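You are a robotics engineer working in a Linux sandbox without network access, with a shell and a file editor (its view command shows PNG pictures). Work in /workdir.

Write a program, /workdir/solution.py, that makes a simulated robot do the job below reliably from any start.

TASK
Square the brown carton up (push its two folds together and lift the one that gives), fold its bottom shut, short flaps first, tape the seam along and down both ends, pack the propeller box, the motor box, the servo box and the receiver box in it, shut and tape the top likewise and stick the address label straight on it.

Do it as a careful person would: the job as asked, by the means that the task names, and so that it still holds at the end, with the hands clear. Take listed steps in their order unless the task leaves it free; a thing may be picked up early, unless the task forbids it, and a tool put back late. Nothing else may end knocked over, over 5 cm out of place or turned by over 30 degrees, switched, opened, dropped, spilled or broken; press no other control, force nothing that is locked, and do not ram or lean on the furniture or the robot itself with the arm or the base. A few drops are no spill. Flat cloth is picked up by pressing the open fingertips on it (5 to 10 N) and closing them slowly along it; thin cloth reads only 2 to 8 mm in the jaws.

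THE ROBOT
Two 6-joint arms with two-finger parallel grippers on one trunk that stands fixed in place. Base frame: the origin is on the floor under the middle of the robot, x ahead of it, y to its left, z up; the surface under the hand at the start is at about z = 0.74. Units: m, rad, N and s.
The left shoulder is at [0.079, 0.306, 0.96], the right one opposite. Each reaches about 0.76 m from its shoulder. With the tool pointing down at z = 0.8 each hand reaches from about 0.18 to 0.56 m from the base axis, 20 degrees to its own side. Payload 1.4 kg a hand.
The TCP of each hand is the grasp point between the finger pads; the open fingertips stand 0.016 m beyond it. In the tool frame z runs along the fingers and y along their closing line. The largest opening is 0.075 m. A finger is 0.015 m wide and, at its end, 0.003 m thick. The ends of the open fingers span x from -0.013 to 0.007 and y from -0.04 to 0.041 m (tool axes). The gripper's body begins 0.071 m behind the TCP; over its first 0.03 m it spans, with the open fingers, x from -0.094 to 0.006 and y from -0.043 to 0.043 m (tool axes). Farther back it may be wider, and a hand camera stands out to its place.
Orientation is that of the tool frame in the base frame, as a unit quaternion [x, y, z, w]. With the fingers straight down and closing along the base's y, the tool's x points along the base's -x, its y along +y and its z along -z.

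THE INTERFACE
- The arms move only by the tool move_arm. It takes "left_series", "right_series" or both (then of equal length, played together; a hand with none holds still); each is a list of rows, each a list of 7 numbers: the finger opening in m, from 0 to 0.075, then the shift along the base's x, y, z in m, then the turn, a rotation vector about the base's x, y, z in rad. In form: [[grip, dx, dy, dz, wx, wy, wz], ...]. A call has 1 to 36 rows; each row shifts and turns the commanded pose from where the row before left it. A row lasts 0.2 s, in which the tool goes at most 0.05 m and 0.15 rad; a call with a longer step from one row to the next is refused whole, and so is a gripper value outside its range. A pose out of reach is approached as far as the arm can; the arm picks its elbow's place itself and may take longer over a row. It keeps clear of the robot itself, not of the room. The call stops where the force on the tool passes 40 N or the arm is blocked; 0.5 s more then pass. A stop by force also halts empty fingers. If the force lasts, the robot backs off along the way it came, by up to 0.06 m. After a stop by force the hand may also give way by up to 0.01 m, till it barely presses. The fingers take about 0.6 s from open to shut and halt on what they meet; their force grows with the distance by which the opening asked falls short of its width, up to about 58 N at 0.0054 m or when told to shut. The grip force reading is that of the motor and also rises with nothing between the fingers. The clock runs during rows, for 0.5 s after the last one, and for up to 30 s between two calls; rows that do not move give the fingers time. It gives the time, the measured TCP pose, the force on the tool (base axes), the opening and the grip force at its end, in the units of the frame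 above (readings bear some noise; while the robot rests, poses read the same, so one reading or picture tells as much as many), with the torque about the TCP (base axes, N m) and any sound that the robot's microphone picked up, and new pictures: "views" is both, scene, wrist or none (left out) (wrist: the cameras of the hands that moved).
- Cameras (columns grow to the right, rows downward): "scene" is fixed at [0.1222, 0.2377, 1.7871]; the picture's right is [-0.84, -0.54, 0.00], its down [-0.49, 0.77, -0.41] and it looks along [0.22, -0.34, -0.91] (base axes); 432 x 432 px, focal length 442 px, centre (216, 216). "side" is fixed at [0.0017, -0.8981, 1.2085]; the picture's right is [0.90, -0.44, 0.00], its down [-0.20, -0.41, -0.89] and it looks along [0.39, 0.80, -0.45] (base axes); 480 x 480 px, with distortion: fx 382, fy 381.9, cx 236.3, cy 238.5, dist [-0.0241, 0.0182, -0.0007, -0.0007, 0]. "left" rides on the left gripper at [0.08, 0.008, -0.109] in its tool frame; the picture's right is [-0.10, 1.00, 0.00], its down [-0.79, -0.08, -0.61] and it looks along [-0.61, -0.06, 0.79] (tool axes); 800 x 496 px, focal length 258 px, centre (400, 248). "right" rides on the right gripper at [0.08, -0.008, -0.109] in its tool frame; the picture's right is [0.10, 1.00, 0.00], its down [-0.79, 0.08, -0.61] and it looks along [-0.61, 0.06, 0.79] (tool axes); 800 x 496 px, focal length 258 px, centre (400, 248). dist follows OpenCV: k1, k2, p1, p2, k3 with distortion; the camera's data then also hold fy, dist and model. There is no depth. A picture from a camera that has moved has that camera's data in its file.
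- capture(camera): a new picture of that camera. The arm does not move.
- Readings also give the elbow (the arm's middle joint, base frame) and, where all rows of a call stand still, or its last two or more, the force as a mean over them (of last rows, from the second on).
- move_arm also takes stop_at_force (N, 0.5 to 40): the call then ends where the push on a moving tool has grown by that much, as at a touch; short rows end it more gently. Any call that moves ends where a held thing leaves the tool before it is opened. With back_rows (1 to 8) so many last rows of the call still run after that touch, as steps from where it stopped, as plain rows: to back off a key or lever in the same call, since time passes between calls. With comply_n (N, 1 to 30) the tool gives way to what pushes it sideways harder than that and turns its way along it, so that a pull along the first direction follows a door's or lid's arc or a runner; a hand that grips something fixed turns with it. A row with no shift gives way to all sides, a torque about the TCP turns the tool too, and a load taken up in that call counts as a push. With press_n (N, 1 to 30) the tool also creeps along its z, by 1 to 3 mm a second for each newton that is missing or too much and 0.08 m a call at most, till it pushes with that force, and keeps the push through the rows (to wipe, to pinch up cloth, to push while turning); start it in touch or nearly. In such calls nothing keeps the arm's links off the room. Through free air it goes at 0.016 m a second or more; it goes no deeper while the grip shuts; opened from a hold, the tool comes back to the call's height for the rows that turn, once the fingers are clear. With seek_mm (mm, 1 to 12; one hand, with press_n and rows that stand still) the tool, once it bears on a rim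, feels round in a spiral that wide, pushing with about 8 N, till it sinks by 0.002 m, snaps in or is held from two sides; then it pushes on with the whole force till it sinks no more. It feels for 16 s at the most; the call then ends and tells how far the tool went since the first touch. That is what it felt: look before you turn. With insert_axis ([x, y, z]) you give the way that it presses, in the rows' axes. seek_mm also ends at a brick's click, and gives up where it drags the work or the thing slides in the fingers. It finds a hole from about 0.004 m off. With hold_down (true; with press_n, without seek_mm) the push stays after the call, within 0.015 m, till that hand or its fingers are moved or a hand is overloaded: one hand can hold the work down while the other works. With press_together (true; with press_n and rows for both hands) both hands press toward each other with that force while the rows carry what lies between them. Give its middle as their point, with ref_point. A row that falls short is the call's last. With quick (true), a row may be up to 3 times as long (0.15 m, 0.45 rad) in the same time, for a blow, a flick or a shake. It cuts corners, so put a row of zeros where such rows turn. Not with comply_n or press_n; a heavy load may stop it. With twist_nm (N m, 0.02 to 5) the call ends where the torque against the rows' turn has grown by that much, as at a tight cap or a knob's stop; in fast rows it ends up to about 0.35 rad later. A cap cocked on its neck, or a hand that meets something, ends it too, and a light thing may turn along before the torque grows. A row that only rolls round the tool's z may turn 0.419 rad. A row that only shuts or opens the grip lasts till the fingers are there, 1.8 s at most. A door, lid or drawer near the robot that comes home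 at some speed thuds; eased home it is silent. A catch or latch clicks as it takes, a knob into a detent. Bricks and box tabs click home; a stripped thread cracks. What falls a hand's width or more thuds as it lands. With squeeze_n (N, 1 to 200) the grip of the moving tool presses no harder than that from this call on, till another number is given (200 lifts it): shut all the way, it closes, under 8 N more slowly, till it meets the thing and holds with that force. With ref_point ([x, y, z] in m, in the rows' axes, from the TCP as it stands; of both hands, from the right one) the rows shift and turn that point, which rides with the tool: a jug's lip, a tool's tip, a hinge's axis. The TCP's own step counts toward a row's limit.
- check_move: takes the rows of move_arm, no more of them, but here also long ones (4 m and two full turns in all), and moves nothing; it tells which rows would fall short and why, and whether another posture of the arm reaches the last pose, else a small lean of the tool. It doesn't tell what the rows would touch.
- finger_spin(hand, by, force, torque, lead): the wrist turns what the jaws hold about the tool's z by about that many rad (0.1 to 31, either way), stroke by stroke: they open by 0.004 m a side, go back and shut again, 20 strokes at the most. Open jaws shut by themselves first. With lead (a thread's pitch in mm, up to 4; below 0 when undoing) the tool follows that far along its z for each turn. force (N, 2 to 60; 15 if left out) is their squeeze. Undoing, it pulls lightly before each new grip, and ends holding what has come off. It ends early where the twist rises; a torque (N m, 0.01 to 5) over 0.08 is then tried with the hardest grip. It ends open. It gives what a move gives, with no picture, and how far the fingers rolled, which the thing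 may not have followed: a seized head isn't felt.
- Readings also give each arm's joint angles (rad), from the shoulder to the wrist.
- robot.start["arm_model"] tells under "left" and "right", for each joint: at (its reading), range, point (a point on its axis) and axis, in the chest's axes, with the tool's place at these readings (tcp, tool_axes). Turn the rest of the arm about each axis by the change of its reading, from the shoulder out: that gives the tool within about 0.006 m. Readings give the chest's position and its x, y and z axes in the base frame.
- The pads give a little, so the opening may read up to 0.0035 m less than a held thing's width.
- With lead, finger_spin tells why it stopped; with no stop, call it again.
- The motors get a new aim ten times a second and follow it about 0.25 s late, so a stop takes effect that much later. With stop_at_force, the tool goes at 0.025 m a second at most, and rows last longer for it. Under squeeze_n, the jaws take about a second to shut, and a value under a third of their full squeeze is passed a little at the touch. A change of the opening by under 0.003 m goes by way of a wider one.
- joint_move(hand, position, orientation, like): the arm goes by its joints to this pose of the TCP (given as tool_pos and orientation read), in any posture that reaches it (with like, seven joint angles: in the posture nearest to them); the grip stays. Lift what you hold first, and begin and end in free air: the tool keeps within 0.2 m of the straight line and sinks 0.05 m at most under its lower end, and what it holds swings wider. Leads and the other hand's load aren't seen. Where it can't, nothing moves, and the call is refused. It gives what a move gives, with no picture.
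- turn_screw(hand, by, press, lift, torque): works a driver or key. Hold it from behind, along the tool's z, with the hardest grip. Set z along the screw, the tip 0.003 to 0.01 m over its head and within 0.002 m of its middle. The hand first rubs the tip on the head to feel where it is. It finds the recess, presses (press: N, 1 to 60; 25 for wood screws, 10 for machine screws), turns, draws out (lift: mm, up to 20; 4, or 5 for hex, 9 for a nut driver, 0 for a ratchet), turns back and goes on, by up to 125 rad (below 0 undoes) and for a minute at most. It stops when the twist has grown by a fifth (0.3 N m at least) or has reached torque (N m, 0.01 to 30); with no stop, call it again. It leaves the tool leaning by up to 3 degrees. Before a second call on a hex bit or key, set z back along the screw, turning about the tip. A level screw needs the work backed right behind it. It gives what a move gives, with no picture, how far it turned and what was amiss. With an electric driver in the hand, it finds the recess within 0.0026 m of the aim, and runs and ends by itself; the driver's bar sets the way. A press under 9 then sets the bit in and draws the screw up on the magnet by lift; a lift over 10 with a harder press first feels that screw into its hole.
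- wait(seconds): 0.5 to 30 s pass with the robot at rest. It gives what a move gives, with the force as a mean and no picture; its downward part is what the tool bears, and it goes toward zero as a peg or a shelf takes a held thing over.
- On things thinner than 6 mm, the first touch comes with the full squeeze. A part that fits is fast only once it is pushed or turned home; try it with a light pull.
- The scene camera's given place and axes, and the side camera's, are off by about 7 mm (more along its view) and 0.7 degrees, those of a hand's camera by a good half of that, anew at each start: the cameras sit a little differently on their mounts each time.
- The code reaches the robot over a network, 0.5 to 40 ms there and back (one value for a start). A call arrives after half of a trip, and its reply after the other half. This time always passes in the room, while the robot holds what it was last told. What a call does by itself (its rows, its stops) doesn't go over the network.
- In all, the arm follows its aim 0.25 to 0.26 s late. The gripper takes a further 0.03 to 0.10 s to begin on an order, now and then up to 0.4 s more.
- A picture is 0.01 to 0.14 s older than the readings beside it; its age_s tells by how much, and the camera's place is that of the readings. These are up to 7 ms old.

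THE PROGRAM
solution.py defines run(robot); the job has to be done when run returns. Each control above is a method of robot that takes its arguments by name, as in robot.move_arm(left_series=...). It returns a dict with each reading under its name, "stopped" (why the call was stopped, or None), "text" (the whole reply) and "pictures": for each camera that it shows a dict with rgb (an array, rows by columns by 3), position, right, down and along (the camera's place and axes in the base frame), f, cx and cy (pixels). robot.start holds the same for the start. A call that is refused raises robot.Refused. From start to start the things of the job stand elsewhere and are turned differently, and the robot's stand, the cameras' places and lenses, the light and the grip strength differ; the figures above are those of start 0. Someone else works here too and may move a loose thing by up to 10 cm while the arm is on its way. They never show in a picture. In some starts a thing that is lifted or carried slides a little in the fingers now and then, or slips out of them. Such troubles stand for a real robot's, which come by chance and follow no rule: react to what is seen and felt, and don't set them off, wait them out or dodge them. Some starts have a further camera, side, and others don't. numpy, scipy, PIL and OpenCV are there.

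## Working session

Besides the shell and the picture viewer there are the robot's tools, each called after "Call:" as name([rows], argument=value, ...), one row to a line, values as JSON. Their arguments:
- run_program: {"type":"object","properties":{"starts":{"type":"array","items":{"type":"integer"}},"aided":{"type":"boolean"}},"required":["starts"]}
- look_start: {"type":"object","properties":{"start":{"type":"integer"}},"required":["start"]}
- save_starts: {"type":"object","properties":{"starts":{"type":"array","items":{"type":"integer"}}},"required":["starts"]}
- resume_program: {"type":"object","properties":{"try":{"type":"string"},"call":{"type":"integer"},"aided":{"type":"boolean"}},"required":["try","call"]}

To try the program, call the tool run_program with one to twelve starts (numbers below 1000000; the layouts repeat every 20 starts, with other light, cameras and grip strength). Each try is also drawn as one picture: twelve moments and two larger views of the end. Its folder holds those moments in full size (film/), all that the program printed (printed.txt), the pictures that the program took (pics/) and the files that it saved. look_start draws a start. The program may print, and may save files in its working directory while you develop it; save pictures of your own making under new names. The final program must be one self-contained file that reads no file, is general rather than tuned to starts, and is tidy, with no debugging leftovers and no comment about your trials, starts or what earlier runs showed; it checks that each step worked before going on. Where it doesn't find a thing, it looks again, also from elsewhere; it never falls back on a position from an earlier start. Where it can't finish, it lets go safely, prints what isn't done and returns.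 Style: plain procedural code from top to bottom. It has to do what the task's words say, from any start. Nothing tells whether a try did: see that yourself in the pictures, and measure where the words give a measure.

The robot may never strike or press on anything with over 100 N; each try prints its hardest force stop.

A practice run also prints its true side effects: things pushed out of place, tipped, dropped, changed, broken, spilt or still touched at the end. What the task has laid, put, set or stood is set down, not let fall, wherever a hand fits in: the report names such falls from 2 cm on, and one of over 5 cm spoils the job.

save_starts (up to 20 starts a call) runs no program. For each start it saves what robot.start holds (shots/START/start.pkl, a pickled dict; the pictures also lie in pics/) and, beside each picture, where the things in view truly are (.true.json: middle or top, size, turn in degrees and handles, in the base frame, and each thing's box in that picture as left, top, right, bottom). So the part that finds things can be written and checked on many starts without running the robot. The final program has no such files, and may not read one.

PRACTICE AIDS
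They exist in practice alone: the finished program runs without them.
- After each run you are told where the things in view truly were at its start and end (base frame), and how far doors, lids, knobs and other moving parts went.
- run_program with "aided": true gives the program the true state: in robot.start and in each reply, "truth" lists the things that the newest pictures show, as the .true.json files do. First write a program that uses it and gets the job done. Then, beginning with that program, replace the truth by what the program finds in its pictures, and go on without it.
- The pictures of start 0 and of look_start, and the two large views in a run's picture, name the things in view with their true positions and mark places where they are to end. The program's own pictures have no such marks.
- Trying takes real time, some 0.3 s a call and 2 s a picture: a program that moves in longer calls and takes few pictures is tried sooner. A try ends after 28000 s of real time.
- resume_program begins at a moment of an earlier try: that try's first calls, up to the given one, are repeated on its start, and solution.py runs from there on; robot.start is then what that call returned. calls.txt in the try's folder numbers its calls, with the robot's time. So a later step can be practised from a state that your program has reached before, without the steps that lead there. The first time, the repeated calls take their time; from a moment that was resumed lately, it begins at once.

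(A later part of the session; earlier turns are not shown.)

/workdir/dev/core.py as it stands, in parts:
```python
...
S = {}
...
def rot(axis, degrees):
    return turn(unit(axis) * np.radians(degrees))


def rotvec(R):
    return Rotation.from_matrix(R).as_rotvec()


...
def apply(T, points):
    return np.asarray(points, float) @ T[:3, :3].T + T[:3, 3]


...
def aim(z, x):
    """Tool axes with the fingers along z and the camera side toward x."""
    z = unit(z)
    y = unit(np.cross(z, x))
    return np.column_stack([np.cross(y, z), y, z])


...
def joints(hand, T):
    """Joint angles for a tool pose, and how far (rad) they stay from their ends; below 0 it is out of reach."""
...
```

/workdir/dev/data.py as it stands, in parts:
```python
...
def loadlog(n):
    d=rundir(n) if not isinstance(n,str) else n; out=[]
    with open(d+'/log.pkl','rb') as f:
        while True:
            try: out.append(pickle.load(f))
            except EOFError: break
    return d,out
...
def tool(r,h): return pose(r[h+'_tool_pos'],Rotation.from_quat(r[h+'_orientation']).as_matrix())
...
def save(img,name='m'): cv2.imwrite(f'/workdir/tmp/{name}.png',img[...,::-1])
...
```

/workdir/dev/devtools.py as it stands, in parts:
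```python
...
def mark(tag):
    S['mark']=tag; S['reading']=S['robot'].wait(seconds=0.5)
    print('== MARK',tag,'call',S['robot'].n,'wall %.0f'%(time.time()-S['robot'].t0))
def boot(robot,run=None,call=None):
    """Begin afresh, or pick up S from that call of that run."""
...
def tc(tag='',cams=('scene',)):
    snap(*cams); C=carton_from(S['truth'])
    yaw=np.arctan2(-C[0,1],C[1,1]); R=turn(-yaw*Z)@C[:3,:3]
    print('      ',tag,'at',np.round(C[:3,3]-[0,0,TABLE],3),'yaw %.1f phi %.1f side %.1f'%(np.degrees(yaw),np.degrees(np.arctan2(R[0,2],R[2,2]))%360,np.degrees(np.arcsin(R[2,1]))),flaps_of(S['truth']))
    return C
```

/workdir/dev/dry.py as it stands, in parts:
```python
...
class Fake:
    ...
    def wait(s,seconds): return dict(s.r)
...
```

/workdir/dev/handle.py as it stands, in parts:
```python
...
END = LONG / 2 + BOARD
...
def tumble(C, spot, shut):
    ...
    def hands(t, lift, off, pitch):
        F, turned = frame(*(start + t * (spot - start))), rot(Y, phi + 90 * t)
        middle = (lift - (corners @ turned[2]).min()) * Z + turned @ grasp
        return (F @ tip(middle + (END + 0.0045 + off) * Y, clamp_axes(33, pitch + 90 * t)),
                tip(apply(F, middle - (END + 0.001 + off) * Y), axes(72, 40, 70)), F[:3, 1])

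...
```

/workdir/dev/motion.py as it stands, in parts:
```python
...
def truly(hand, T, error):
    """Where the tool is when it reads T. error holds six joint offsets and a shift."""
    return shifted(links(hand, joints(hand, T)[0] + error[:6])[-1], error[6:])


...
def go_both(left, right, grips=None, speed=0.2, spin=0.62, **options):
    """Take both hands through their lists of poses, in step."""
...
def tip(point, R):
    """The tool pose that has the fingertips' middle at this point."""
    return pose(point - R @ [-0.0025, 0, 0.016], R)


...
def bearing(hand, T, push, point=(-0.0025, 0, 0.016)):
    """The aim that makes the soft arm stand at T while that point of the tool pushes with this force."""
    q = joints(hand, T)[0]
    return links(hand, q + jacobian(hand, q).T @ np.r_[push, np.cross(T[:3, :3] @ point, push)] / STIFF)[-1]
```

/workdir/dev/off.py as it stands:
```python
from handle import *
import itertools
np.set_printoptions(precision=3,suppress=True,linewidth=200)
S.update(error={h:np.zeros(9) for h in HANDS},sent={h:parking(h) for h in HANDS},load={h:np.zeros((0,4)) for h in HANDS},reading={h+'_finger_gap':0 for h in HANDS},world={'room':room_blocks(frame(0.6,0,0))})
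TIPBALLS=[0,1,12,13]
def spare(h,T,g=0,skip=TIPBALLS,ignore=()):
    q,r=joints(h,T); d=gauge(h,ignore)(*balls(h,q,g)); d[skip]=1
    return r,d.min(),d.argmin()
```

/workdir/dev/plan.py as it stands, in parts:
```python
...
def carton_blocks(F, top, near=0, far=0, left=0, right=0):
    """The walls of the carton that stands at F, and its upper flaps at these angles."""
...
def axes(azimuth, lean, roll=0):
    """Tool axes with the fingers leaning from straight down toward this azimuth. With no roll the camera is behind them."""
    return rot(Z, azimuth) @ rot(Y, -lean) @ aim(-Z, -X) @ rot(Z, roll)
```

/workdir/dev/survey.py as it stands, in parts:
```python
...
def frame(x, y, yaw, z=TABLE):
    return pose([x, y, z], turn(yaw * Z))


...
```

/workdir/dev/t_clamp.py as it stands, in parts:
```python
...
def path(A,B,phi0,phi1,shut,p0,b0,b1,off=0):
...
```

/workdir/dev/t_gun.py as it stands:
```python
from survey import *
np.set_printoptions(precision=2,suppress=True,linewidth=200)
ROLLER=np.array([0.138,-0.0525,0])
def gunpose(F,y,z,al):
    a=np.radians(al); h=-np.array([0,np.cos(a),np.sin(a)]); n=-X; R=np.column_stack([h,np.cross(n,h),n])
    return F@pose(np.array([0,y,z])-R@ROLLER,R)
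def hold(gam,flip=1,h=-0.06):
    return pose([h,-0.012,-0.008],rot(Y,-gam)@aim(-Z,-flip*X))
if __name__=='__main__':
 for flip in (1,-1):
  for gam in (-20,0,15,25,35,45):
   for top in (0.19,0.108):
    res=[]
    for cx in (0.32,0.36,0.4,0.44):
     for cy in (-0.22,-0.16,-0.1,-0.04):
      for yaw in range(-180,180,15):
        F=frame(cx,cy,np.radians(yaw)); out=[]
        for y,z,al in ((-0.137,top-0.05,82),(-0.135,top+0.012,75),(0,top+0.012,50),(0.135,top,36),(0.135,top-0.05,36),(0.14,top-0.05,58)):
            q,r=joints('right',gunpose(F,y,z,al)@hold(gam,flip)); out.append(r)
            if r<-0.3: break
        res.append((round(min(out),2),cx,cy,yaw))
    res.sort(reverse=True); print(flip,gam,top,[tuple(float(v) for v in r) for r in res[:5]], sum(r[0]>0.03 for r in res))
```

Call:
resume_program(try="021_start2", call=90, aided=true)

```text
start 2: the program ran to its end; ended at 174 s after 36 calls; force stops 3, the hardest at 58 N; side effects: parcel front bottom is still touched; picture: runs/028_start2/film.png
truly, at the start (base frame, m): brown carton middle [0.401, -0.038, 0.742], turned -103.0 degrees; propeller box middle [0.577, -0.165, 0.757], turned -105.0 degrees; brown carton inside top [0.357, -0.029, 0.828], turned -103.0 degrees; motor box middle [0.305, 0.18, 0.76], turned 82.0 degrees; servo box middle [0.456, 0.267, 0.758], turned -66.0 degrees; receiver box middle [0.465, 0.155, 0.753], turned 115.0 degrees; address label middle [0.581, 0.193, 0.815], turned -103.0 degrees; brown carton back bottom flap middle [0.272, -0.184, 0.752], turned to 0.0 degrees (shut 90.0, open 0.0); brown carton back wall middle [0.364, -0.204, 0.752], turned to 178.0 degrees (shut 90.0, open 0.0); brown carton front bottom flap middle [0.309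, -0.018, 0.742], turned to 0.0 degrees (shut 90.0, open 0.0); brown carton right bottom flap middle [0.268, -0.219, 0.745], turned to -0.0 degrees (shut 90.0, open 0.0); brown carton left bottom flap middle [0.321, 0.016, 0.749], turned to 0.0 degrees (shut 90.0, open 0.0); brown carton right wall middle [0.356, -0.239, 0.745], turned to 2.0 degrees (shut 90.0, open 0.0); brown carton left wall middle [0.409, -0.004, 0.749], turned to 2.0 degrees (shut 90.0, open 0.0); brown carton back top flap middle [0.455, -0.225, 0.752], turned to 0.0 degrees (shut 90.0, open 0.0); brown carton front top flap middle [0.493, -0.059, 0.742], turned to 0.0 degrees (shut 90.0, open 0.0)
truly, at the end (base frame, m): brown carton middle [0.332, -0.259, 0.893], turned 4.0 degrees; propeller box middle [0.61, -0.163, 0.757], turned -85.0 degrees; motor box middle [0.305, 0.18, 0.76], turned 82.0 degrees; servo box middle [0.456, 0.267, 0.758], turned -66.0 degrees; receiver box middle [0.465, 0.155, 0.753], turned 115.0 degrees; address label middle [0.581, 0.193, 0.815], turned -103.0 degrees; brown carton front bottom flap middle [0.33, -0.237, 0.984], turned to 0.4 degrees (shut 90.0, open 0.0); brown carton left bottom flap middle [0.28, -0.198, 0.97], turned to 0.5 degrees (shut 90.0, open 0.0); brown carton back bottom flap middle [0.471, -0.14, 0.964], turned to -0.5 degrees (shut 90.0, open 0.0); brown carton right bottom flap middle [0.521, -0.182, 0.971], turned to 1.2 degrees (shut 90.0, open 0.0); brown carton left wall middle [0.282, -0.219, 0.882], turned to 29.6 degrees (shut 90.0, open 0.0); brown carton back wall middle [0.473, -0.162, 0.873], turned to 150.4 degrees (shut 90.0, open 0.0); brown carton right wall middle [0.523, -0.203, 0.883], turned to 29.6 degrees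 (shut 90.0, open 0.0); brown carton front top flap middle [0.334, -0.281, 0.802], turned to -0.1 degrees (shut 90.0, open 0.0); brown carton left top flap middle [0.284, -0.24, 0.795], turned to 0.4 degrees (shut 90.0, open 0.0); brown carton right top flap middle [0.525, -0.224, 0.796], turned to -0.0 degrees (shut 90.0, open 0.0)
truly, parts that move: brown carton back bottom flap turns from 90 (shut) to 0 (open) degrees: 0 at the start, -5.6 to 0 on the way, -0.5 at the end; brown carton back wall turns from 90 (shut) to 0 (open) degrees: 178 at the start, 91 to 178 on the way, 150.4 at the end; brown carton front bottom flap turns from 90 (shut) to 0 (open) degrees: 0 at the start, -2.5 to 0.6 on the way, 0.4 at the end; brown carton right bottom flap turns from 90 (shut) to 0 (open) degrees: -0 at the start, -0 to 5.7 on the way, 1.2 at the end; brown carton left bottom flap turns from 90 (shut) to 0 (open) degrees: 0 at the start, 0 to 3.2 on the way, 0.5 at the end; brown carton right wall turns from 90 (shut) to 0 (open) degrees: 2 at the start, 2 to 89 on the way, 29.6 at the end; brown carton left wall turns from 90 (shut) to 0 (open) degrees: 2 at the start, 2 to 89 on the way, 29.6 at the end; brown carton back top flap turns from 90 (shut) to 0 (open) degrees: 0 at the start, -27.7 to 1.5 on the way, -27.6 at the end
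```

```bash
cd /workdir; dev/V 4 380 side:100,60,400,360
```

```text
resumed; off by [array([0. , 0.4, 0.1]), array([-0.1,  0.1,  0. ])]
       lying at [ 0.384 -0.154  0.089] yaw -13.3 phi 90.1 side 0.4 
pitch 135
       up at [ 0.382 -0.148  0.136] yaw 29.9 phi 180.0 side 0.0 BW=110 LW=70 RW=70
       up at [ 0.384 -0.135  0.136] yaw 27.8 phi 180.0 side -0.0 RW=70
== MARK up call 105 wall 28
#106 t=156.3 L e=[-3  1 -6] a=1.9 F=[ 2 -2  1] g=0.0 
#107 t=158.4 R e=[-6 -6 -8] a=3.3 F=[-3  2  0] g=0.0 
#108 t=159.2 L e=[-2 -2 -3] a=1.5 F=[ 2 -2  1] g=0.0 R e=[-5 -4 -6] a=2.8 F=[-3  2 -1] g=0.0 
#109 t=160.1 R e=[-3 -3 -5] a=1.9 F=[-2  1  0] g=0.0 
       ready at [ 0.381 -0.148  0.136] yaw 29.9 phi 180.0 side -0.0 BW=110 LW=70 RW=70
#111 t=164.0 L e=[ 2 -4  6] a=2.2 F=[-4  6  4] g=0.0 R e=[5 1 2] a=3.0 F=[ 2 -4  9] g=0.0 
       (0, 10, 20, 35, 50, 70, 90) at [ 0.374 -0.142  0.136] yaw 47.6 phi 178.4 side 3.2 BB=-3 BW=168 FB=-2 FT=-3 LB=3 LW=12 RB=4 RW=12
#114 t=165.5 L e=[  4 -10  33] a=6.0 F=[-2  4  8] g=0.0 R e=[ 5 25 33] a=16.3 F=[ 0 -3 15] g=0.0  STOP row 4 (right hand): passed its limit at 58 N (the readings are from after the stop)
       (110, 130) at [ 0.376 -0.138  0.135] yaw 46.3 phi 179.0 side 2.9 BB=-5 BW=178 FB=-2 FT=-2 LB=2 LW=2 RB=5 RW=2
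#117 t=167.0 L e=[  9 -18  44] a=9.9 F=[-1  4  9] g=0.0 R e=[-1 42 45] a=17.3 F=[ 1 -3 14] g=0.0  STOP row 4 (right hand): passed its limit at 52 N (the readings are from after the stop)
       (150,) at [ 0.381 -0.146  0.135] yaw 37.1 phi 185.0 side -3.7 BB=-6 BT=-16 BW=178 FB=-2 FT=2 LB=2 LW=2 RB=6 RW=2
#120 t=168.4 L e=[ 14 -25  42] a=11.3 F=[-1  1  2] g=0.0 R e=[-5 49 41] a=15.8 F=[ 0 -1  0] g=0.0  STOP row 5 (right hand): passed its limit at 43 N (the readings are from after the stop)
       (170,) at [ 0.393 -0.169  0.135] yaw 61.6 phi 200.0 side -11.4 BB=-2 BT=-28 BW=178 LB=2 LW=2 RB=3 RW=2
#123 t=172.4 L e=[-2 -3 -2] a=0.5 F=[ 2 -2  1] g=0.0 R e=[-6  0 -1] a=0.9 F=[ 2 -2  0] g=0.0 
       released at [ 0.397 -0.212  0.142] yaw 75.0 phi 192.6 side -2.4 BW=150 LW=30 RW=30
#126 t=173.5 
== MARK short call 126 wall 55
(1520, 760)
```

View /workdir/tmp/m.png

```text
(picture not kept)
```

```bash
cd /workdir; cat > dev/rd.py <<'EOF'
import sys
from data import *
from motion import *
d,L=loadlog(int(sys.argv[1])); a,b=int(sys.argv[2]),int(sys.argv[3])
for k,name,kw,e,s in L:
    if a<=k<=b and name=='move_arm':
        out=f'#{k} t={e["t"]} '
        for h in HANDS:
            T=truly(h,tool(e,h),s['error'][h]); A=truly(h,s['sent'][h],s['error'][h])
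            out+=f"{h[0].upper()} p={T[:3,3].round(3)} e={np.round((T[:3,3]-A[:3,3])*1000).astype(int)} r={np.degrees(rotvec(T[:3,:3]@A[:3,:3].T)).round().astype(int)} F={np.round(e[h+'_force']).astype(int)} "
        print(out,e['stopped'] or '',e.get('heard',''))
EOF
cd dev; python3 rd.py 28 91 104; python3 rd.py 23 91 112; ls ../runs/028_start2/film; cat ../runs/028_start2/calls.txt | sed -n 91,104p | cut -c1-100
```

```text
#91 t=127.7 L p=[0.27  0.416 0.98 ] e=[ 0 -4  0] r=[-1  0  1] F=[2 2 0] R p=[ 0.267 -0.498  0.977] e=[-3  2 -3] r=[ 0  0 -1] F=[ 2 -2  3]   
#93 t=133.0 L p=[0.415 0.018 0.828] e=[-4  2 -5] r=[1 3 0] F=[0 1 2] R p=[ 0.336 -0.317  0.84 ] e=[-7 -4 -1] r=[-1  2  1] F=[ 0 -1  0]   
#94 t=135.6 L p=[ 0.408 -0.02   0.835] e=[ 15  17 -16] r=[5 1 6] F=[ 1 12  0] R p=[ 0.348 -0.285  0.838] e=[ -3 -26 -20] r=[-10   0   1] F=[-4 -9 -1]   
#95 t=136.5 L p=[ 0.409 -0.021  0.855] e=[ 16  16 -17] r=[4 1 6] F=[ 2 10 -2] R p=[ 0.351 -0.286  0.855] e=[  1 -27 -23] r=[-10  -1   1] F=[ -1 -10  -2]   
#96 t=140.1 L p=[ 0.362 -0.02   0.934] e=[ -5  16 -23] r=[5 4 1] F=[-4 13 -1] R p=[ 0.392 -0.286  0.929] e=[ 17 -32 -23] r=[-11  -7   2] F=[ -1 -12  -2]   
#97 t=143.1 L p=[ 0.315 -0.027  0.908] e=[-23   7 -14] r=[ 2  6 -4] F=[-6 12  3] R p=[ 0.418 -0.271  0.903] e=[ 25 -32 -22] r=[-11  -9   3] F=[  5 -12  -1]   
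#98 t=144.4 L p=[ 0.312 -0.032  0.898] e=[-27   3  -3] r=[-1  6 -6] F=[-6 10  4] R p=[ 0.414 -0.269  0.884] e=[ 21 -30 -20] r=[-10  -8   2] F=[  3 -12   4]   
#99 t=147.0 L p=[0.302 0.002 0.88 ] e=[ 4 -3 -1] r=[-1  0  1] F=[ 2 -2 -2] R p=[ 0.441 -0.3    0.884] e=[-1 -4 -4] r=[-2  0  0] F=[-4  1  0]   
#101 t=150.0 L p=[0.28  0.418 0.977] e=[10 -2 -3] r=[-1 -3  1] F=[-1  0  0] R p=[ 0.44  -0.3    0.884] e=[-2 -4 -4] r=[-2  0  0] F=[-3  1  0]   
#102 t=152.0 L p=[0.273 0.417 0.978] e=[ 3 -3 -2] r=[-1 -1  1] F=[-1  0 -1] R p=[ 0.272 -0.501  0.975] e=[ 2 -1 -5] r=[-1 -1 -1] F=[ 1 -1  0]   
#91 t=127.8 L p=[0.269 0.417 0.98 ] e=[-1 -3  0] r=[-1  0  1] F=[3 2 0] R p=[ 0.267 -0.5    0.977] e=[-3  0 -3] r=[ 0  1 -1] F=[ 1 -1  2]   
#93 t=133.3 L p=[0.414 0.017 0.825] e=[-5  1 -7] r=[ 1  3 -1] F=[-2  2  2] R p=[ 0.335 -0.318  0.841] e=[-8 -4  0] r=[-2  2  1] F=[0 0 0]   
#94 t=135.9 L p=[ 0.406 -0.02   0.833] e=[ 15  16 -15] r=[4 2 6] F=[ 2 11  1] R p=[ 0.347 -0.285  0.839] e=[ -5 -24 -20] r=[-9  0  3] F=[ -1 -10  -1]   
#97 t=136.9 L p=[ 0.408 -0.022  0.857] e=[ 18  14 -11] r=[3 0 6] F=[ 4  9 -2] R p=[ 0.351 -0.286  0.855] e=[ -2 -26 -24] r=[-10  -1   2] F=[ -1 -11  -2]   
#100 t=140.6 L p=[ 0.4   -0.006  0.935] e=[ 14  16 -14] r=[ 6 -2  4] F=[-2 12  0] R p=[ 0.355 -0.273  0.933] e=[ -3 -24 -19] r=[-9 -1  2] F=[ -5 -10  -2]   
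#103 t=143.8 L p=[0.383 0.008 0.899] e=[  5  15 -17] r=[ 7 -1  1] F=[-1 12 -1] R p=[ 0.357 -0.262  0.912] e=[ -6 -23 -16] r=[-8  0  3] F=[ -4 -10   0]   
#106 t=145.1 L p=[0.377 0.008 0.885] e=[ -2  15 -10] r=[6 3 2] F=[ 2 13  5] R p=[ 0.358 -0.262  0.891] e=[ -5 -23 -14] r=[-8 -1  3] F=[ -1 -13   3]   
#109 t=147.4 L p=[0.376 0.04  0.881] e=[ 2 -3  0] r=[-1  1  0] F=[ 1 -1  0] R p=[ 0.367 -0.296  0.886] e=[-1 -2 -2] r=[-1  0  0] F=[-3  1  0]   
#110 t=149.3 L p=[0.365 0.062 0.981] e=[-4 -1 -2] r=[-1  3 -1] F=[2 0 2] R p=[ 0.367 -0.316  0.98 ] e=[ 0 -1 -9] r=[-1  0  0] F=[ 0  0 -2]   
#111 t=152.9 L p=[0.278 0.419 0.981] e=[ 8 -1  1] r=[ 1 -1 -2] F=[-2 -2 -2] R p=[ 0.266 -0.497  0.982] e=[-4  3  2] r=[1 1 0] F=[ 1 -2  2]   
00_124s.png
01_128s.png
02_136s.png
03_143s.png
04_147s.png
05_152s.png
06_164s.png
07_166s.png
08_167s.png
09_169s.png
10_172s.png
11_174s.png
91 127.7 s move_arm
92 127.7 s capture
93 133.0 s move_arm
94 135.6 s move_arm
95 136.5 s move_arm
96 140.1 s move_arm
97 143.1 s move_arm
98 144.4 s move_arm
99 147.0 s move_arm
100 147.0 s capture
101 150.0 s move_arm
102 152.0 s move_arm
103 152.0 s capture
104 152.0 s capture
```

```bash
cd /workdir; python3 - <<'EOF'
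from PIL import Image
import glob
fs=sorted(glob.glob('runs/028_start2/film/*'))[1:6]
ims=[Image.open(f).convert('RGB') for f in fs]; print([i.size for i in ims])
W=520;ims=[i.resize((W,int(i.height*W/i.width))) for i in ims]
M=Image.new('RGB',(W*3,2*ims[0].height))
for k,i in enumerate(ims): M.paste(i,(k%3*W,k//3*ims[0].height))
M.save('tmp/m.png')
EOF
cat > solution.py <<'EOF'
import sys; sys.path.insert(0,'/workdir/dev')
from devtools import *
from handle import *
def run(robot):
    boot(robot,'026',130); robot=S['robot']
    F=frame(0.366,-0.127,np.radians(-5.6)); top=0.1863
    def short(s,th,r=0.062,off=0):
        t=np.radians(th); n=s*Y
        p=(top-0.0035)*Z+0.12*n+r*(np.cos(t)*Z-np.sin(t)*n)+(BOARD+0.004+off)*(np.cos(t)*n+np.sin(t)*Z)
        lean=np.interp(th,[0,90,130,170],[55,40,30,22])
        return F@tip(p,rot(Z,s*np.interp(th,[0,90],[20,10]))@rot(X,-s*lean)@aim(-Z,n-(0.3 if s>0 else 0.5)*X))
    def arc(*seq,**k): go_both([short(1,t,**k) for t in seq],[short(-1,t,**k) for t in seq],speed=0.08)
    tc('135'); robot.wait(seconds=30); tc('after 30 s')
    arc(110,80,50,30); tc('released')
    for most in (150,170):
        arc(*range(50,most+1,20),r=0.05); tc(most,('scene','side'))
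        arc(*range(most,29,-20),r=0.05); tc('released')
    mark('x')
EOF
python3 dev/dry.py 026 130 2>&1 | tail -2 | cut -c1-300
```

```text
[(640, 400), (640, 400), (640, 400), (640, 400), (640, 400)]
dry run ok, t = 183.6
```

View /workdir/tmp/m.png

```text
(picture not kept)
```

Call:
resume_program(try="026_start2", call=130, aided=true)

```text
start 2: the program ran to its end; ended at 216 s after 16 calls; force stops 0; side effects: none; picture: runs/029_start2/film.png
truly, at the start (base frame, m): brown carton middle [0.401, -0.038, 0.742], turned -103.0 degrees; propeller box middle [0.577, -0.165, 0.757], turned -105.0 degrees; brown carton inside top [0.357, -0.029, 0.828], turned -103.0 degrees; motor box middle [0.305, 0.18, 0.76], turned 82.0 degrees; servo box middle [0.456, 0.267, 0.758], turned -66.0 degrees; receiver box middle [0.465, 0.155, 0.753], turned 115.0 degrees; address label middle [0.581, 0.193, 0.815], turned -103.0 degrees; brown carton back bottom flap middle [0.272, -0.184, 0.752], turned to 0.0 degrees (shut 90.0, open 0.0); brown carton back wall middle [0.364, -0.204, 0.752], turned to 178.0 degrees (shut 90.0, open 0.0); brown carton front bottom flap middle [0.309, -0.018, 0.742], turned to 0.0 degrees (shut 90.0, open 0.0); brown carton right bottom flap middle [0.268, -0.219, 0.745], turned to -0.0 degrees (shut 90.0, open 0.0); brown carton left bottom flap middle [0.321, 0.016, 0.749], turned to 0.0 degrees (shut 90.0, open 0.0); brown carton right wall middle [0.356, -0.239, 0.745], turned to 2.0 degrees (shut 90.0, open 0.0); brown carton left wall middle [0.409, -0.004, 0.749], turned to 2.0 degrees (shut 90.0, open 0.0); brown carton back top flap middle [0.455, -0.225, 0.752], turned to 0.0 degrees (shut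 90.0, open 0.0); brown carton front top flap middle [0.493, -0.059, 0.742], turned to 0.0 degrees (shut 90.0, open 0.0)
truly, at the end (base frame, m): brown carton middle [0.279, -0.12, 0.876], turned -96.0 degrees; propeller box middle [0.577, -0.165, 0.757], turned -105.0 degrees; brown carton inside top [0.365, -0.129, 0.921], turned -96.0 degrees; motor box middle [0.305, 0.18, 0.76], turned 82.0 degrees; servo box middle [0.456, 0.267, 0.758], turned -66.0 degrees; receiver box middle [0.465, 0.155, 0.753], turned 115.0 degrees; address label middle [0.581, 0.193, 0.815], turned -103.0 degrees; brown carton left bottom flap middle [0.374, -0.048, 0.929], turned to 82.4 degrees (shut 90.0, open 0.0); brown carton right bottom flap middle [0.356, -0.205, 0.929], turned to 82.5 degrees (shut 90.0, open 0.0); brown carton left wall middle [0.377, -0.005, 0.876], turned to 91.5 degrees (shut 90.0, open 0.0); brown carton right wall middle [0.353, -0.248, 0.876], turned to 91.5 degrees (shut 90.0, open 0.0); brown carton front bottom flap middle [0.278, -0.12, 0.97], turned to -1.2 degrees (shut 90.0, open 0.0); brown carton back bottom flap middle [0.453, -0.133, 0.97], turned to -1.4 degrees (shut 90.0, open 0.0); brown carton back wall middle [0.452, -0.133, 0.876], turned to 88.5 degrees (shut 90.0, open 0.0); brown carton left top flap middle [0.377, -0.005, 0.787], turned to -0.0 degrees (shut 90.0, open 0.0); brown carton right top flap middle [0.353, -0.248, 0.787], turned to -0.0 degrees (shut 90.0, open 0.0)
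truly, parts that move: brown carton back bottom flap turns from 90 (shut) to 0 (open) degrees: 0 at the start, -1.5 to 0 on the way, -1.4 at the end; brown carton back wall turns from 90 (shut) to 0 (open) degrees: 178 at the start, 86.1 to 178 on the way, 88.5 at the end; brown carton front bottom flap turns from 90 (shut) to 0 (open) degrees: 0 at the start, -1.3 to 0.6 on the way, -1.2 at the end; brown carton right bottom flap turns from 90 (shut) to 0 (open) degrees: -0 at the start, -0 to 144.8 on the way, 82.5 at the end; brown carton left bottom flap turns from 90 (shut) to 0 (open) degrees: 0 at the start, 0 to 146 on the way, 82.4 at the end; brown carton right wall turns from 90 (shut) to 0 (open) degrees: 2 at the start, 2 to 93.9 on the way, 91.5 at the end; brown carton left wall turns from 90 (shut) to 0 (open) degrees: 2 at the start, 2 to 93.9 on the way, 91.5 at the end; brown carton back top flap turns from 90 (shut) to 0 (open) degrees: 0 at the start, 0 to 0 on the way, 0 at the end
```

```bash
cd /workdir; dev/L
```

```text
resumed; off by [array([0. , 0.3, 0.1]), array([-0.3,  0.1, -0.1])]
       135 at [ 0.366 -0.127  0.136] yaw -5.5 phi 180.0 side -0.1 BB=-2 BW=88 LB=120 LW=92 RB=123 RW=92
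#132 t=199.3 
       after 30 s at [ 0.366 -0.127  0.136] yaw -5.5 phi 180.0 side -0.1 BW=88 LB=123 LW=92 RB=125 RW=92
#134 t=201.5 L e=[ 5  2 -2] a=3.2 F=[ 2 -2  3] g=0.0 R e=[-1 -3  0] a=1.7 F=[-1  0 -2] g=0.0 
       released at [ 0.366 -0.126  0.136] yaw -5.5 phi 180.0 side -0.0 BW=88 LB=74 LW=92 RB=76 RW=92
#136 t=204.5 L e=[  7 -13   9] a=3.7 F=[-2  0  2] g=0.0 R e=[-2  8  7] a=2.5 F=[-1  2  3] g=0.0 
       150 at [ 0.366 -0.127  0.136] yaw -5.4 phi 180.0 side -0.0 BW=88 LB=130 LW=92 RB=134 RW=92
#139 t=207.9 L e=[ 4  3 -3] a=3.1 F=[ 2 -2  0] g=0.0 R e=[-1 -3  2] a=1.6 F=[ 2 -1  1] g=0.0 
       released at [ 0.366 -0.126  0.136] yaw -5.5 phi 180.0 side -0.0 BW=88 LB=76 LW=92 RB=78 RW=92
#141 t=211.4 L e=[  7 -17   8] a=4.4 F=[-2 -1  1] g=0.0 R e=[-2 14  8] a=4.0 F=[-3  4  6] g=0.0 
       170 at [ 0.365 -0.127  0.136] yaw -5.4 phi 180.0 side -0.0 BW=88 LB=146 LW=92 RB=145 RW=92
#144 t=215.1 L e=[ 4  3 -2] a=3.0 F=[ 3 -1  1] g=0.0 R e=[-1 -3  1] a=1.9 F=[1 1 0] g=0.0 
       released at [ 0.365 -0.126  0.136] yaw -5.3 phi 180.0 side -0.0 LB=82 RB=82
#146 t=216.2 
== MARK x call 146 wall 48
```

```bash
cd /workdir; cat > dev/t_piv.py <<'EOF'
from off import *
spots=[(0.35,-0.11),(0.35,-0.2),(0.41,-0.11),(0.41,-0.2)]
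for yaw in (-15,0,12,25):
    res=[]
    for az,lean,roll in itertools.product(range(40,121,8),range(30,81,10),range(0,136,15)):
        R=rot(Z,0)@axes(az,lean,roll); rm=9
        for z,(x0,y0) in itertools.product((0.05,0.185),spots):
            F=frame(x0,y0,np.radians(yaw)); T=tip(apply(F,[0,-END-0.001,z]),R); rm=min(rm,joints('right',T)[1])
        if rm<0: continue
        P=apply(inv(F)@T,np.vstack([FINGER[5:],PALM])[:,:3]); c=(-END-P[:,1]-np.vstack([FINGER[5:],PALM])[:,3]).min()
        low=(P[:,2]-0.185).min()
        res.append((round(min(rm,0.2)+min(c,0.03)*10,2),az,lean,roll,round(rm,2),round(c*1e3),round(low*1e3)))
    res.sort(reverse=True); print(yaw,' '.join('(%d,%d,%d|%.2f,%d,%d)'%r[1:] for r in res[:8]))
EOF
cd dev; python3 t_piv.py; cat > t_gun2.py <<'EOF'
from off import *
from t_gun import gunpose,hold
spots=[(0.35,-0.11),(0.35,-0.2),(0.41,-0.11),(0.41,-0.2)]
for gam in (0,15):
 for yaw in (0,15,30,45):
  print('gam',gam,'yaw',yaw)
  for y,dz in ((-0.137,-0.05),(-0.135,0.012),(0,0.012),(0.135,0),(0.135,-0.05)):
    s=''
    for top in (0.19,0.108):
      for cx,cy in spots:
        F=frame(cx,cy,np.radians(yaw)); ok=[al for al in range(-10,141,5) if joints('right',gunpose(F,y,top+dz,al)@hold(gam,1,-0.05))[1]>0.02]
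        s+=' %4d..%3d'%(ok[0],ok[-1]) if ok else '         -'
      s+=' |'
    print('   %6.3f %6.3f'%(y,dz),s)
EOF
python3 t_gun2.py
```

```text
-15 (80,50,135|0.21,37,10) (80,50,120|0.20,33,23) (72,60,135|0.24,44,-7) (72,60,120|0.23,42,4) (72,60,105|0.22,39,14) (72,60,90|0.21,36,26) (72,60,75|0.20,32,33) (72,50,135|0.33,34,10)
0 (72,60,135|0.25,36,-7) (72,60,120|0.24,41,4) (72,60,105|0.23,42,14) (72,60,90|0.22,39,26) (72,60,75|0.21,36,33) (72,60,60|0.21,33,29) (72,50,105|0.33,32,32) (72,50,90|0.32,32,43)
12 (72,60,90|0.25,31,26) (72,60,75|0.24,35,33) (72,60,60|0.24,31,29) (64,70,60|0.32,35,3) (64,70,45|0.32,31,-15) (64,60,60|0.47,29,29) (72,60,45|0.24,28,12) (72,50,75|0.31,28,49)
25 (72,60,60|0.28,24,29) (72,60,45|0.29,23,12) (72,70,45|0.13,29,-15) (64,70,30|0.31,20,-29) (72,70,60|0.14,26,3) (72,60,30|0.30,19,-1) (64,70,45|0.31,19,-15) (64,60,45|0.49,19,12)
gam 0 yaw 0
   -0.137 -0.050          -         -   20.. 25         - |         -         -         -         - |
   -0.135  0.012     0.. 25   20.. 25   -5.. 25    0.. 25 |         -         -         -         - |
    0.000  0.012   -10.. 25  -10.. 25  -10.. 25  -10.. 25 |    5.. 25         -  -10.. 25   25.. 25 |
    0.135  0.000   -10.. 25  -10.. 25  -10.. 25  -10.. 25 |  -10.. 25  -10.. 25  -10.. 25  -10.. 25 |
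    0.135 -0.050   -10.. 25  -10.. 25  -10.. 25  -10.. 25 |  -10.. 25    5.. 25  -10.. 25  -10.. 25 |
gam 0 yaw 15
   -0.137 -0.050          -         -   25.. 25         - |         -         -         -         - |
   -0.135  0.012     0.. 25   25.. 25   -5.. 25    0.. 25 |         -         -         -         - |
    0.000  0.012   -10.. 25    0.. 25  -10.. 25   -5.. 25 |         -         -   15.. 25         - |
    0.135  0.000   -10.. 25  -10.. 25  -10.. 25  -10.. 25 |  -10.. 25   25.. 25  -10.. 25   15.. 25 |
    0.135 -0.050   -10.. 25    5.. 25  -10.. 25   -5.. 25 |  -10.. 25         -  -10.. 25         - |
gam 0 yaw 30
   -0.137 -0.050          -         -   25.. 25   25.. 25 |         -         -         -         - |
   -0.135  0.012     0.. 25   20.. 25    0.. 25    0.. 25 |         -         -         -         - |
    0.000  0.012    -5.. 25   20.. 25   -5.. 25    0.. 25 |         -         -         -         - |
    0.135  0.000   -10.. 25    0.. 25  -10.. 25    0.. 25 |   15.. 25         -   10.. 25         - |
    0.135 -0.050    -5.. 25   25.. 25   -5.. 25   20.. 25 |         -         -         -         - |
gam 0 yaw 45
   -0.137 -0.050          -         -   20.. 25   25.. 25 |         -         -         -         - |
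   -0.135  0.012     0.. 25   10.. 25    0.. 25    0.. 25 |         -         -         -         - |
    0.000  0.012     0.. 25         -    0.. 25   15.. 25 |         -         -         -         - |
    0.135  0.000     0.. 25    5.. 25   -5.. 25    5.. 25 |         -         -         -         - |
    0.135 -0.050    20.. 25         -   20.. 25         - |         -         -         -         - |
gam 15 yaw 0
   -0.137 -0.050    10.. 10   15.. 15    5.. 15   15.. 20 |         -         -         -         - |
   -0.135  0.012     0.. 10    0.. 15   -5.. 15    0.. 20 |   10.. 10         -   10.. 15   20.. 20 |
    0.000  0.012     0..  5    0.. 10  -10.. 10   -5.. 15 |    0..  5    5.. 10   -5.. 10    5.. 15 |
    0.135  0.000          -         -  -10..  5  -10.. 10 |         -         -  -10..  5   -5.. 10 |
    0.135 -0.050          -         -  -10..  5   -5.. 10 |         -         -  -10..  5   -5.. 10 |
gam 15 yaw 15
   -0.137 -0.050    15.. 20         -   10.. 20   15.. 25 |         -         -         -         - |
   -0.135  0.012     0.. 20   15.. 20    0.. 20    0.. 25 |   20.. 20         -   15.. 20   25.. 25 |
    0.000  0.012    -5.. 10    0.. 15  -10.. 15    0.. 20 |    5.. 10   15.. 15    5.. 15   15.. 20 |
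    0.135  0.000    -5..  5   -5..  5  -10.. 10  -10.. 15 |   -5..  5    0..  5  -10.. 10    0.. 15 |
    0.135 -0.050    -5..  5    0..  5  -10.. 10   -5.. 15 |    0..  5    5..  5  -10.. 10    5.. 15 |
gam 15 yaw 30
   -0.137 -0.050    20.. 20         -   15.. 25   20.. 25 |         -         -         -         - |
   -0.135  0.012     0.. 20   20.. 25    0.. 25    0.. 25 |         -         -   20.. 25   25.. 25 |
    0.000  0.012     0.. 15    0.. 20   -5.. 20    0.. 20 |   15.. 15         -   15.. 20   20.. 20 |
    0.135  0.000    -5.. 10    0.. 10  -10.. 15    0.. 15 |    0.. 10   10.. 10    0.. 15   10.. 15 |
    0.135 -0.050     0.. 10    5.. 10   -5.. 15    5.. 15 |    5.. 10         -    5.. 15         - |
gam 15 yaw 45
   -0.137 -0.050    20.. 25   30.. 30   15.. 25   15.. 30 |         -         -         -         - |
   -0.135  0.012     5.. 25   15.. 30    0.. 25    0.. 30 |   25.. 25         -   20.. 25   20.. 30 |
    0.000  0.012     0.. 20   20.. 20    0.. 20   15.. 25 |   20.. 20         -   20.. 20         - |
    0.135  0.000     0.. 15    5.. 15    0.. 20    5.. 20 |   10.. 15         -   15.. 20         - |
    0.135 -0.050     5.. 15   10.. 15    5.. 20   15.. 20 |         -         -         -         - |
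```

```bash
cd /workdir/dev; sed -i 's/hold(gam,1,-0.05)/hold(gam,-1,-0.05)/; s/for gam in (0,15)/for gam in (-15,0,15)/; s/(0,15,30,45)/(0,20,40)/' t_gun2.py; python3 t_gun2.py
```

```text
gam -15 yaw 0
   -0.137 -0.050    35.. 95   55..110   25..115   30..115 |         -         -         -         - |
   -0.135  0.012   -10..140    0..140  -10..140    0..140 |   50.. 70  100..100   45..105   40..100 |
    0.000  0.012   -10..130  -10..130  -10..140  -10..140 |  -10.. 35   55.. 80  -10.. 95   35..105 |
    0.135  0.000   -10..105  -10..130  -10..130  -10..140 |  -10.. 55  -10.. 35  -10.. 75  -10.. 65 |
    0.135 -0.050   -10.. 65  -10.. 70  -10.. 95  -10..110 |  -10.. 40  -10.. 15  -10.. 55  -10.. 30 |
gam -15 yaw 20
   -0.137 -0.050    30..110   50.. 95   25..120   30..140 |         -         -         -         - |
   -0.135  0.012     0..140   20..140   -5..140    0..140 |   40..100   60.. 80   40..105   45.. 85 |
    0.000  0.012   -10..140    0..140  -10..140   -5..140 |   45..110   45..105   25..105   40..100 |
    0.135  0.000   -10..140  -10..125  -10..140  -10..140 |  -10.. 55   80.. 90  -10.. 85   55.. 95 |
    0.135 -0.050   -10..115  -10..105  -10..115  -10..120 |  -10.. 20         -  -10.. 30         - |
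gam -15 yaw 40
   -0.137 -0.050    30..110  140..140   30..140   95..140 |         -         -         -  135..140 |
   -0.135  0.012     5..140   20..140    0..140    0..140 |   45.. 75         -   45..140  115..140 |
    0.000  0.012     0..140   25..140   -5..140   10..140 |   40..100   75.. 85   40..100   45.. 80 |
    0.135  0.000   -10..140    5..140  -10..140    5..140 |   60..100         -   45.. 95   50.. 95 |
    0.135 -0.050     5..120   35.. 95    5..120   30..115 |         -         -         -         - |
gam 0 yaw 0
   -0.137 -0.050     5..140   15..140    0..140   15..140 |   40.. 75   90..120   30..120   40..125 |
   -0.135  0.012   -10..140    0..140  -10..140   -5..140 |   15..135   25..140    5..140   20..140 |
    0.000  0.012   -10..140  -10..140  -10..140  -10..140 |  -10..120    5..120  -10..135   -5..140 |
    0.135  0.000   -10..140  -10..140  -10..140  -10..140 |  -10..135  -10..120   -5..135  -10..135 |
    0.135 -0.050   -10..140  -10..125  -10..140  -10..140 |  -10..120  -10..110    0..120  -10..115 |
gam 0 yaw 20
   -0.137 -0.050    15..140   30..140   10..140   15..140 |   45..130   65..140   40..140   45..140 |
   -0.135  0.012     0..140   10..140   -5..140    0..140 |   20..140   40..140   20..140   25..140 |
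    0.000  0.012   -10..140   -5..140  -10..140   -5..140 |    0..140   20..140   -5..140   15..140 |
    0.135  0.000   -10..140  -10..140  -10..140  -10..140 |  -10..130   -5..115  -10..135  -10..135 |
    0.135 -0.050   -10..140  -10..130  -10..140  -10..140 |  -10..115   10.. 95  -10..120    5..115 |
gam 0 yaw 40
   -0.137 -0.050    20..140   35..140   15..140   20..140 |   45..140   50..140   40..140   40..140 |
   -0.135  0.012     0..140   20..140    0..140    5..140 |   25..140   40..140   20..140   25..140 |
    0.000  0.012     0..140    5..140   -5..140    0..140 |   20..140   40..140   20..140   25..140 |
    0.135  0.000   -10..140    0..140  -10..140    0..140 |    0..135   20..135    0..140   25..140 |
    0.135 -0.050   -10..140   10..140   -5..140   15..140 |   20..115   40.. 60   20..120   40..120 |
gam 15 yaw 0
   -0.137 -0.050     0..140    5..140    0..140    5..140 |    5..140   20..140    5..140   15..140 |
   -0.135  0.012    -5..140    0..140  -10..140   -5..140 |    0..140   10..140    0..140    5..140 |
    0.000  0.012     5..140   -5..140  -10..140  -10..140 |    5..135    0..140  -10..140   -5..140 |
    0.135  0.000    50..140   10..140   50..140   -5..140 |   40..140   10..130   35..140   -5..140 |
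    0.135 -0.050    45..140   10..140   40..140   -5..140 |   35..130   10..120   30..140   -5..135 |
gam 15 yaw 20
   -0.137 -0.050     5..140   10..140    5..140   10..140 |   20..140   30..140   20..140   25..140 |
   -0.135  0.012     0..140    0..140   -5..140    0..140 |   10..140   15..140    5..140   15..140 |
    0.000  0.012   -10..140    0..140  -10..140   -5..140 |    0..140    5..140   -5..140    5..140 |
    0.135  0.000    -5..140   -5..140  -10..140  -10..140 |   -5..140    0..140  -10..140   -5..140 |
    0.135 -0.050    -5..140   -5..140  -10..140  -10..140 |   -5..135    0..140  -10..140   -5..140 |
gam 15 yaw 40
   -0.137 -0.050    10..140   25..140   10..140   15..140 |   30..140   45..140   25..140   30..140 |
   -0.135  0.012     0..140   15..140    0..140    0..130 |   15..140   30..140   15..140   15..140 |
    0.000  0.012    -5..140    0..140   -5..140    0..140 |   10..140   15..140   10..140   15..140 |
    0.135  0.000   -10..140    0..140  -10..140    0..140 |   -5..140    5..140   -5..140   10..140 |
    0.135 -0.050    -5..140    5..140   -5..140    5..140 |    0..140   10..140    0..140   15..140 |
```

```bash
cd /workdir; sed -i 's/axes(72, 40, 70)/axes(72, 58, 72)/' dev/handle.py; cat > dev/flaps.py <<'EOF'
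from handle import *


def on_flap(top, n, angle, out, along, off=0):
    """The point over the flap of the wall that faces n, that far out from its hinge, and the flap's outer normal."""
    up, normal = (rot(np.cross(n, Z), angle) @ v for v in (Z, n))
    hinge = n * (WIDE / 2, LONG / 2, 0) + (top - BOARD * abs(n[1])) * Z
    return hinge + out * up + along * np.abs(np.cross(n, Z)) + (BOARD + 0.004 + off) * normal, normal


def short_pose(hand, F, top, angle, off=0, push=0):
    at = lambda *values: np.interp(angle, [0, 45, 90, 150], values)
    if hand == "left":
        n, along, R = Y, 0, axes(-80, at(60, 45, 35, 22), 0)
    else:
        n, along, R = -Y, -0.01, axes(at(40, 45, 50, 60), at(55, 35, 22, 5), at(80, 50, 20, 0))
    p, normal = on_flap(top, n, angle, at(0.062, 0.062, 0.06, 0.052), along, off)
    return bearing(hand, F @ tip(p, R), -push * F[:3, :3] @ normal)


def long_pose(hand, F, top, angle, off=0, push=0):
    at = lambda *values: np.interp(angle, [0, 45, 90], values)
    if hand == "left":
        n, along, R = X, 0.075, axes(at(-112, -108, -95), at(68, 58, 42), at(-80, -45, 0))
    else:
        n, along, R = -X, 0.03, axes(at(20, 35, 45), at(40, 35, 35), 0)
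    p, normal = on_flap(top, n, angle, 0.063, along, off)
    return bearing(hand, F @ tip(p, R), -push * F[:3, :3] @ normal)
EOF
cat > dev/t_flap.py <<'EOF'
from off import *
from flaps import *
for top in (0.1863,0.1045):
 for x,y in ((0.35,-0.11),(0.41,-0.2)):
  F=frame(x,y,np.radians(18)); print(top,x,y)
  for f,ths in ((short_pose,(0,20,45,70,90,120,150)),(long_pose,(0,20,45,70,90,110))):
    out={h:'' for h in HANDS}
    for th in ths:
        S['world']['carton']=carton_blocks(F,top,*((0,0,th,th) if f is short_pose else (th,th,max(th,90),max(th,90))))
        S['sent']={h:f(h,F,top,th) for h in HANDS}
        for h in HANDS:
            r,c,k=spare(h,S['sent'][h]); out[h]+=' %d:%.2f/%d(%d)'%(th,r,c*1e3,k)
    for h in HANDS: print('   ',f.__name__,h,out[h])
EOF
cd dev; python3 t_flap.py
```

```text
0.1863 0.35 -0.11
    short_pose left  0:0.70/17(15) 20:0.89/22(15) 45:1.11/27(14) 70:1.06/25(14) 90:1.01/20(2) 120:0.94/9(2) 150:0.86/-3(2)
    short_pose right  0:0.63/10(2) 20:0.71/15(2) 45:0.62/21(2) 70:0.61/25(2) 90:0.60/15(33) 120:0.58/12(33) 150:0.55/5(14)
    long_pose left  0:0.43/4(14) 20:0.55/8(14) 45:0.70/13(14) 70:0.96/18(14) 90:1.09/0(19) 110:1.14/2(19)
    long_pose right  0:0.80/12(15) 20:0.81/17(15) 45:0.81/25(14) 70:0.89/26(14) 90:0.91/0(7) 110:0.84/2(19)
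0.1863 0.41 -0.2
    short_pose left  0:1.07/17(15) 20:1.30/22(15) 45:1.04/27(14) 70:0.85/25(14) 90:0.64/20(2) 120:0.49/9(2) 150:0.43/-3(2)
    short_pose right  0:0.48/10(2) 20:0.44/15(2) 45:0.41/21(2) 70:0.43/25(2) 90:0.46/15(33) 120:0.47/12(33) 150:0.47/5(14)
    long_pose left  0:0.49/4(14) 20:0.62/8(14) 45:0.76/13(14) 70:0.94/18(14) 90:0.94/0(19) 110:1.02/2(19)
    long_pose right  0:0.77/12(15) 20:0.75/17(15) 45:0.72/25(14) 70:0.77/26(14) 90:0.81/0(7) 110:0.90/2(19)
0.1045 0.35 -0.11
    short_pose left  0:0.47/17(15) 20:0.65/22(15) 45:0.88/27(14) 70:1.01/25(14) 90:1.10/20(2) 120:1.16/9(2) 150:1.15/-3(2)
    short_pose right  0:0.63/10(2) 20:0.81/15(2) 45:0.92/21(2) 70:0.94/25(2) 90:0.93/15(33) 120:0.90/12(33) 150:0.85/5(14)
    long_pose left  0:0.43/4(14) 20:0.55/8(14) 45:0.70/13(14) 70:0.96/18(14) 90:1.00/0(19) 110:0.97/2(19)
    long_pose right  0:0.50/12(15) 20:0.59/17(15) 45:0.68/25(14) 70:0.69/26(14) 90:0.68/0(7) 110:0.63/2(19)
0.1045 0.41 -0.2
    short_pose left  0:0.88/17(15) 20:1.10/22(15) 45:1.34/27(14) 70:1.19/25(14) 90:1.04/20(2) 120:0.85/9(2) 150:0.76/-3(2)
    short_pose right  0:0.58/10(2) 20:0.75/15(2) 45:0.72/21(2) 70:0.75/25(2) 90:0.77/15(33) 120:0.77/12(33) 150:0.76/5(14)
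    long_pose left  0:0.51/4(14) 20:0.62/8(14) 45:0.76/13(14) 70:1.01/18(14) 90:1.18/0(19) 110:1.18/2(19)
    long_pose right  0:0.53/12(15) 20:0.64/17(15) 45:0.77/25(14) 70:0.81/26(14) 90:0.81/0(7) 110:0.76/2(19)
```

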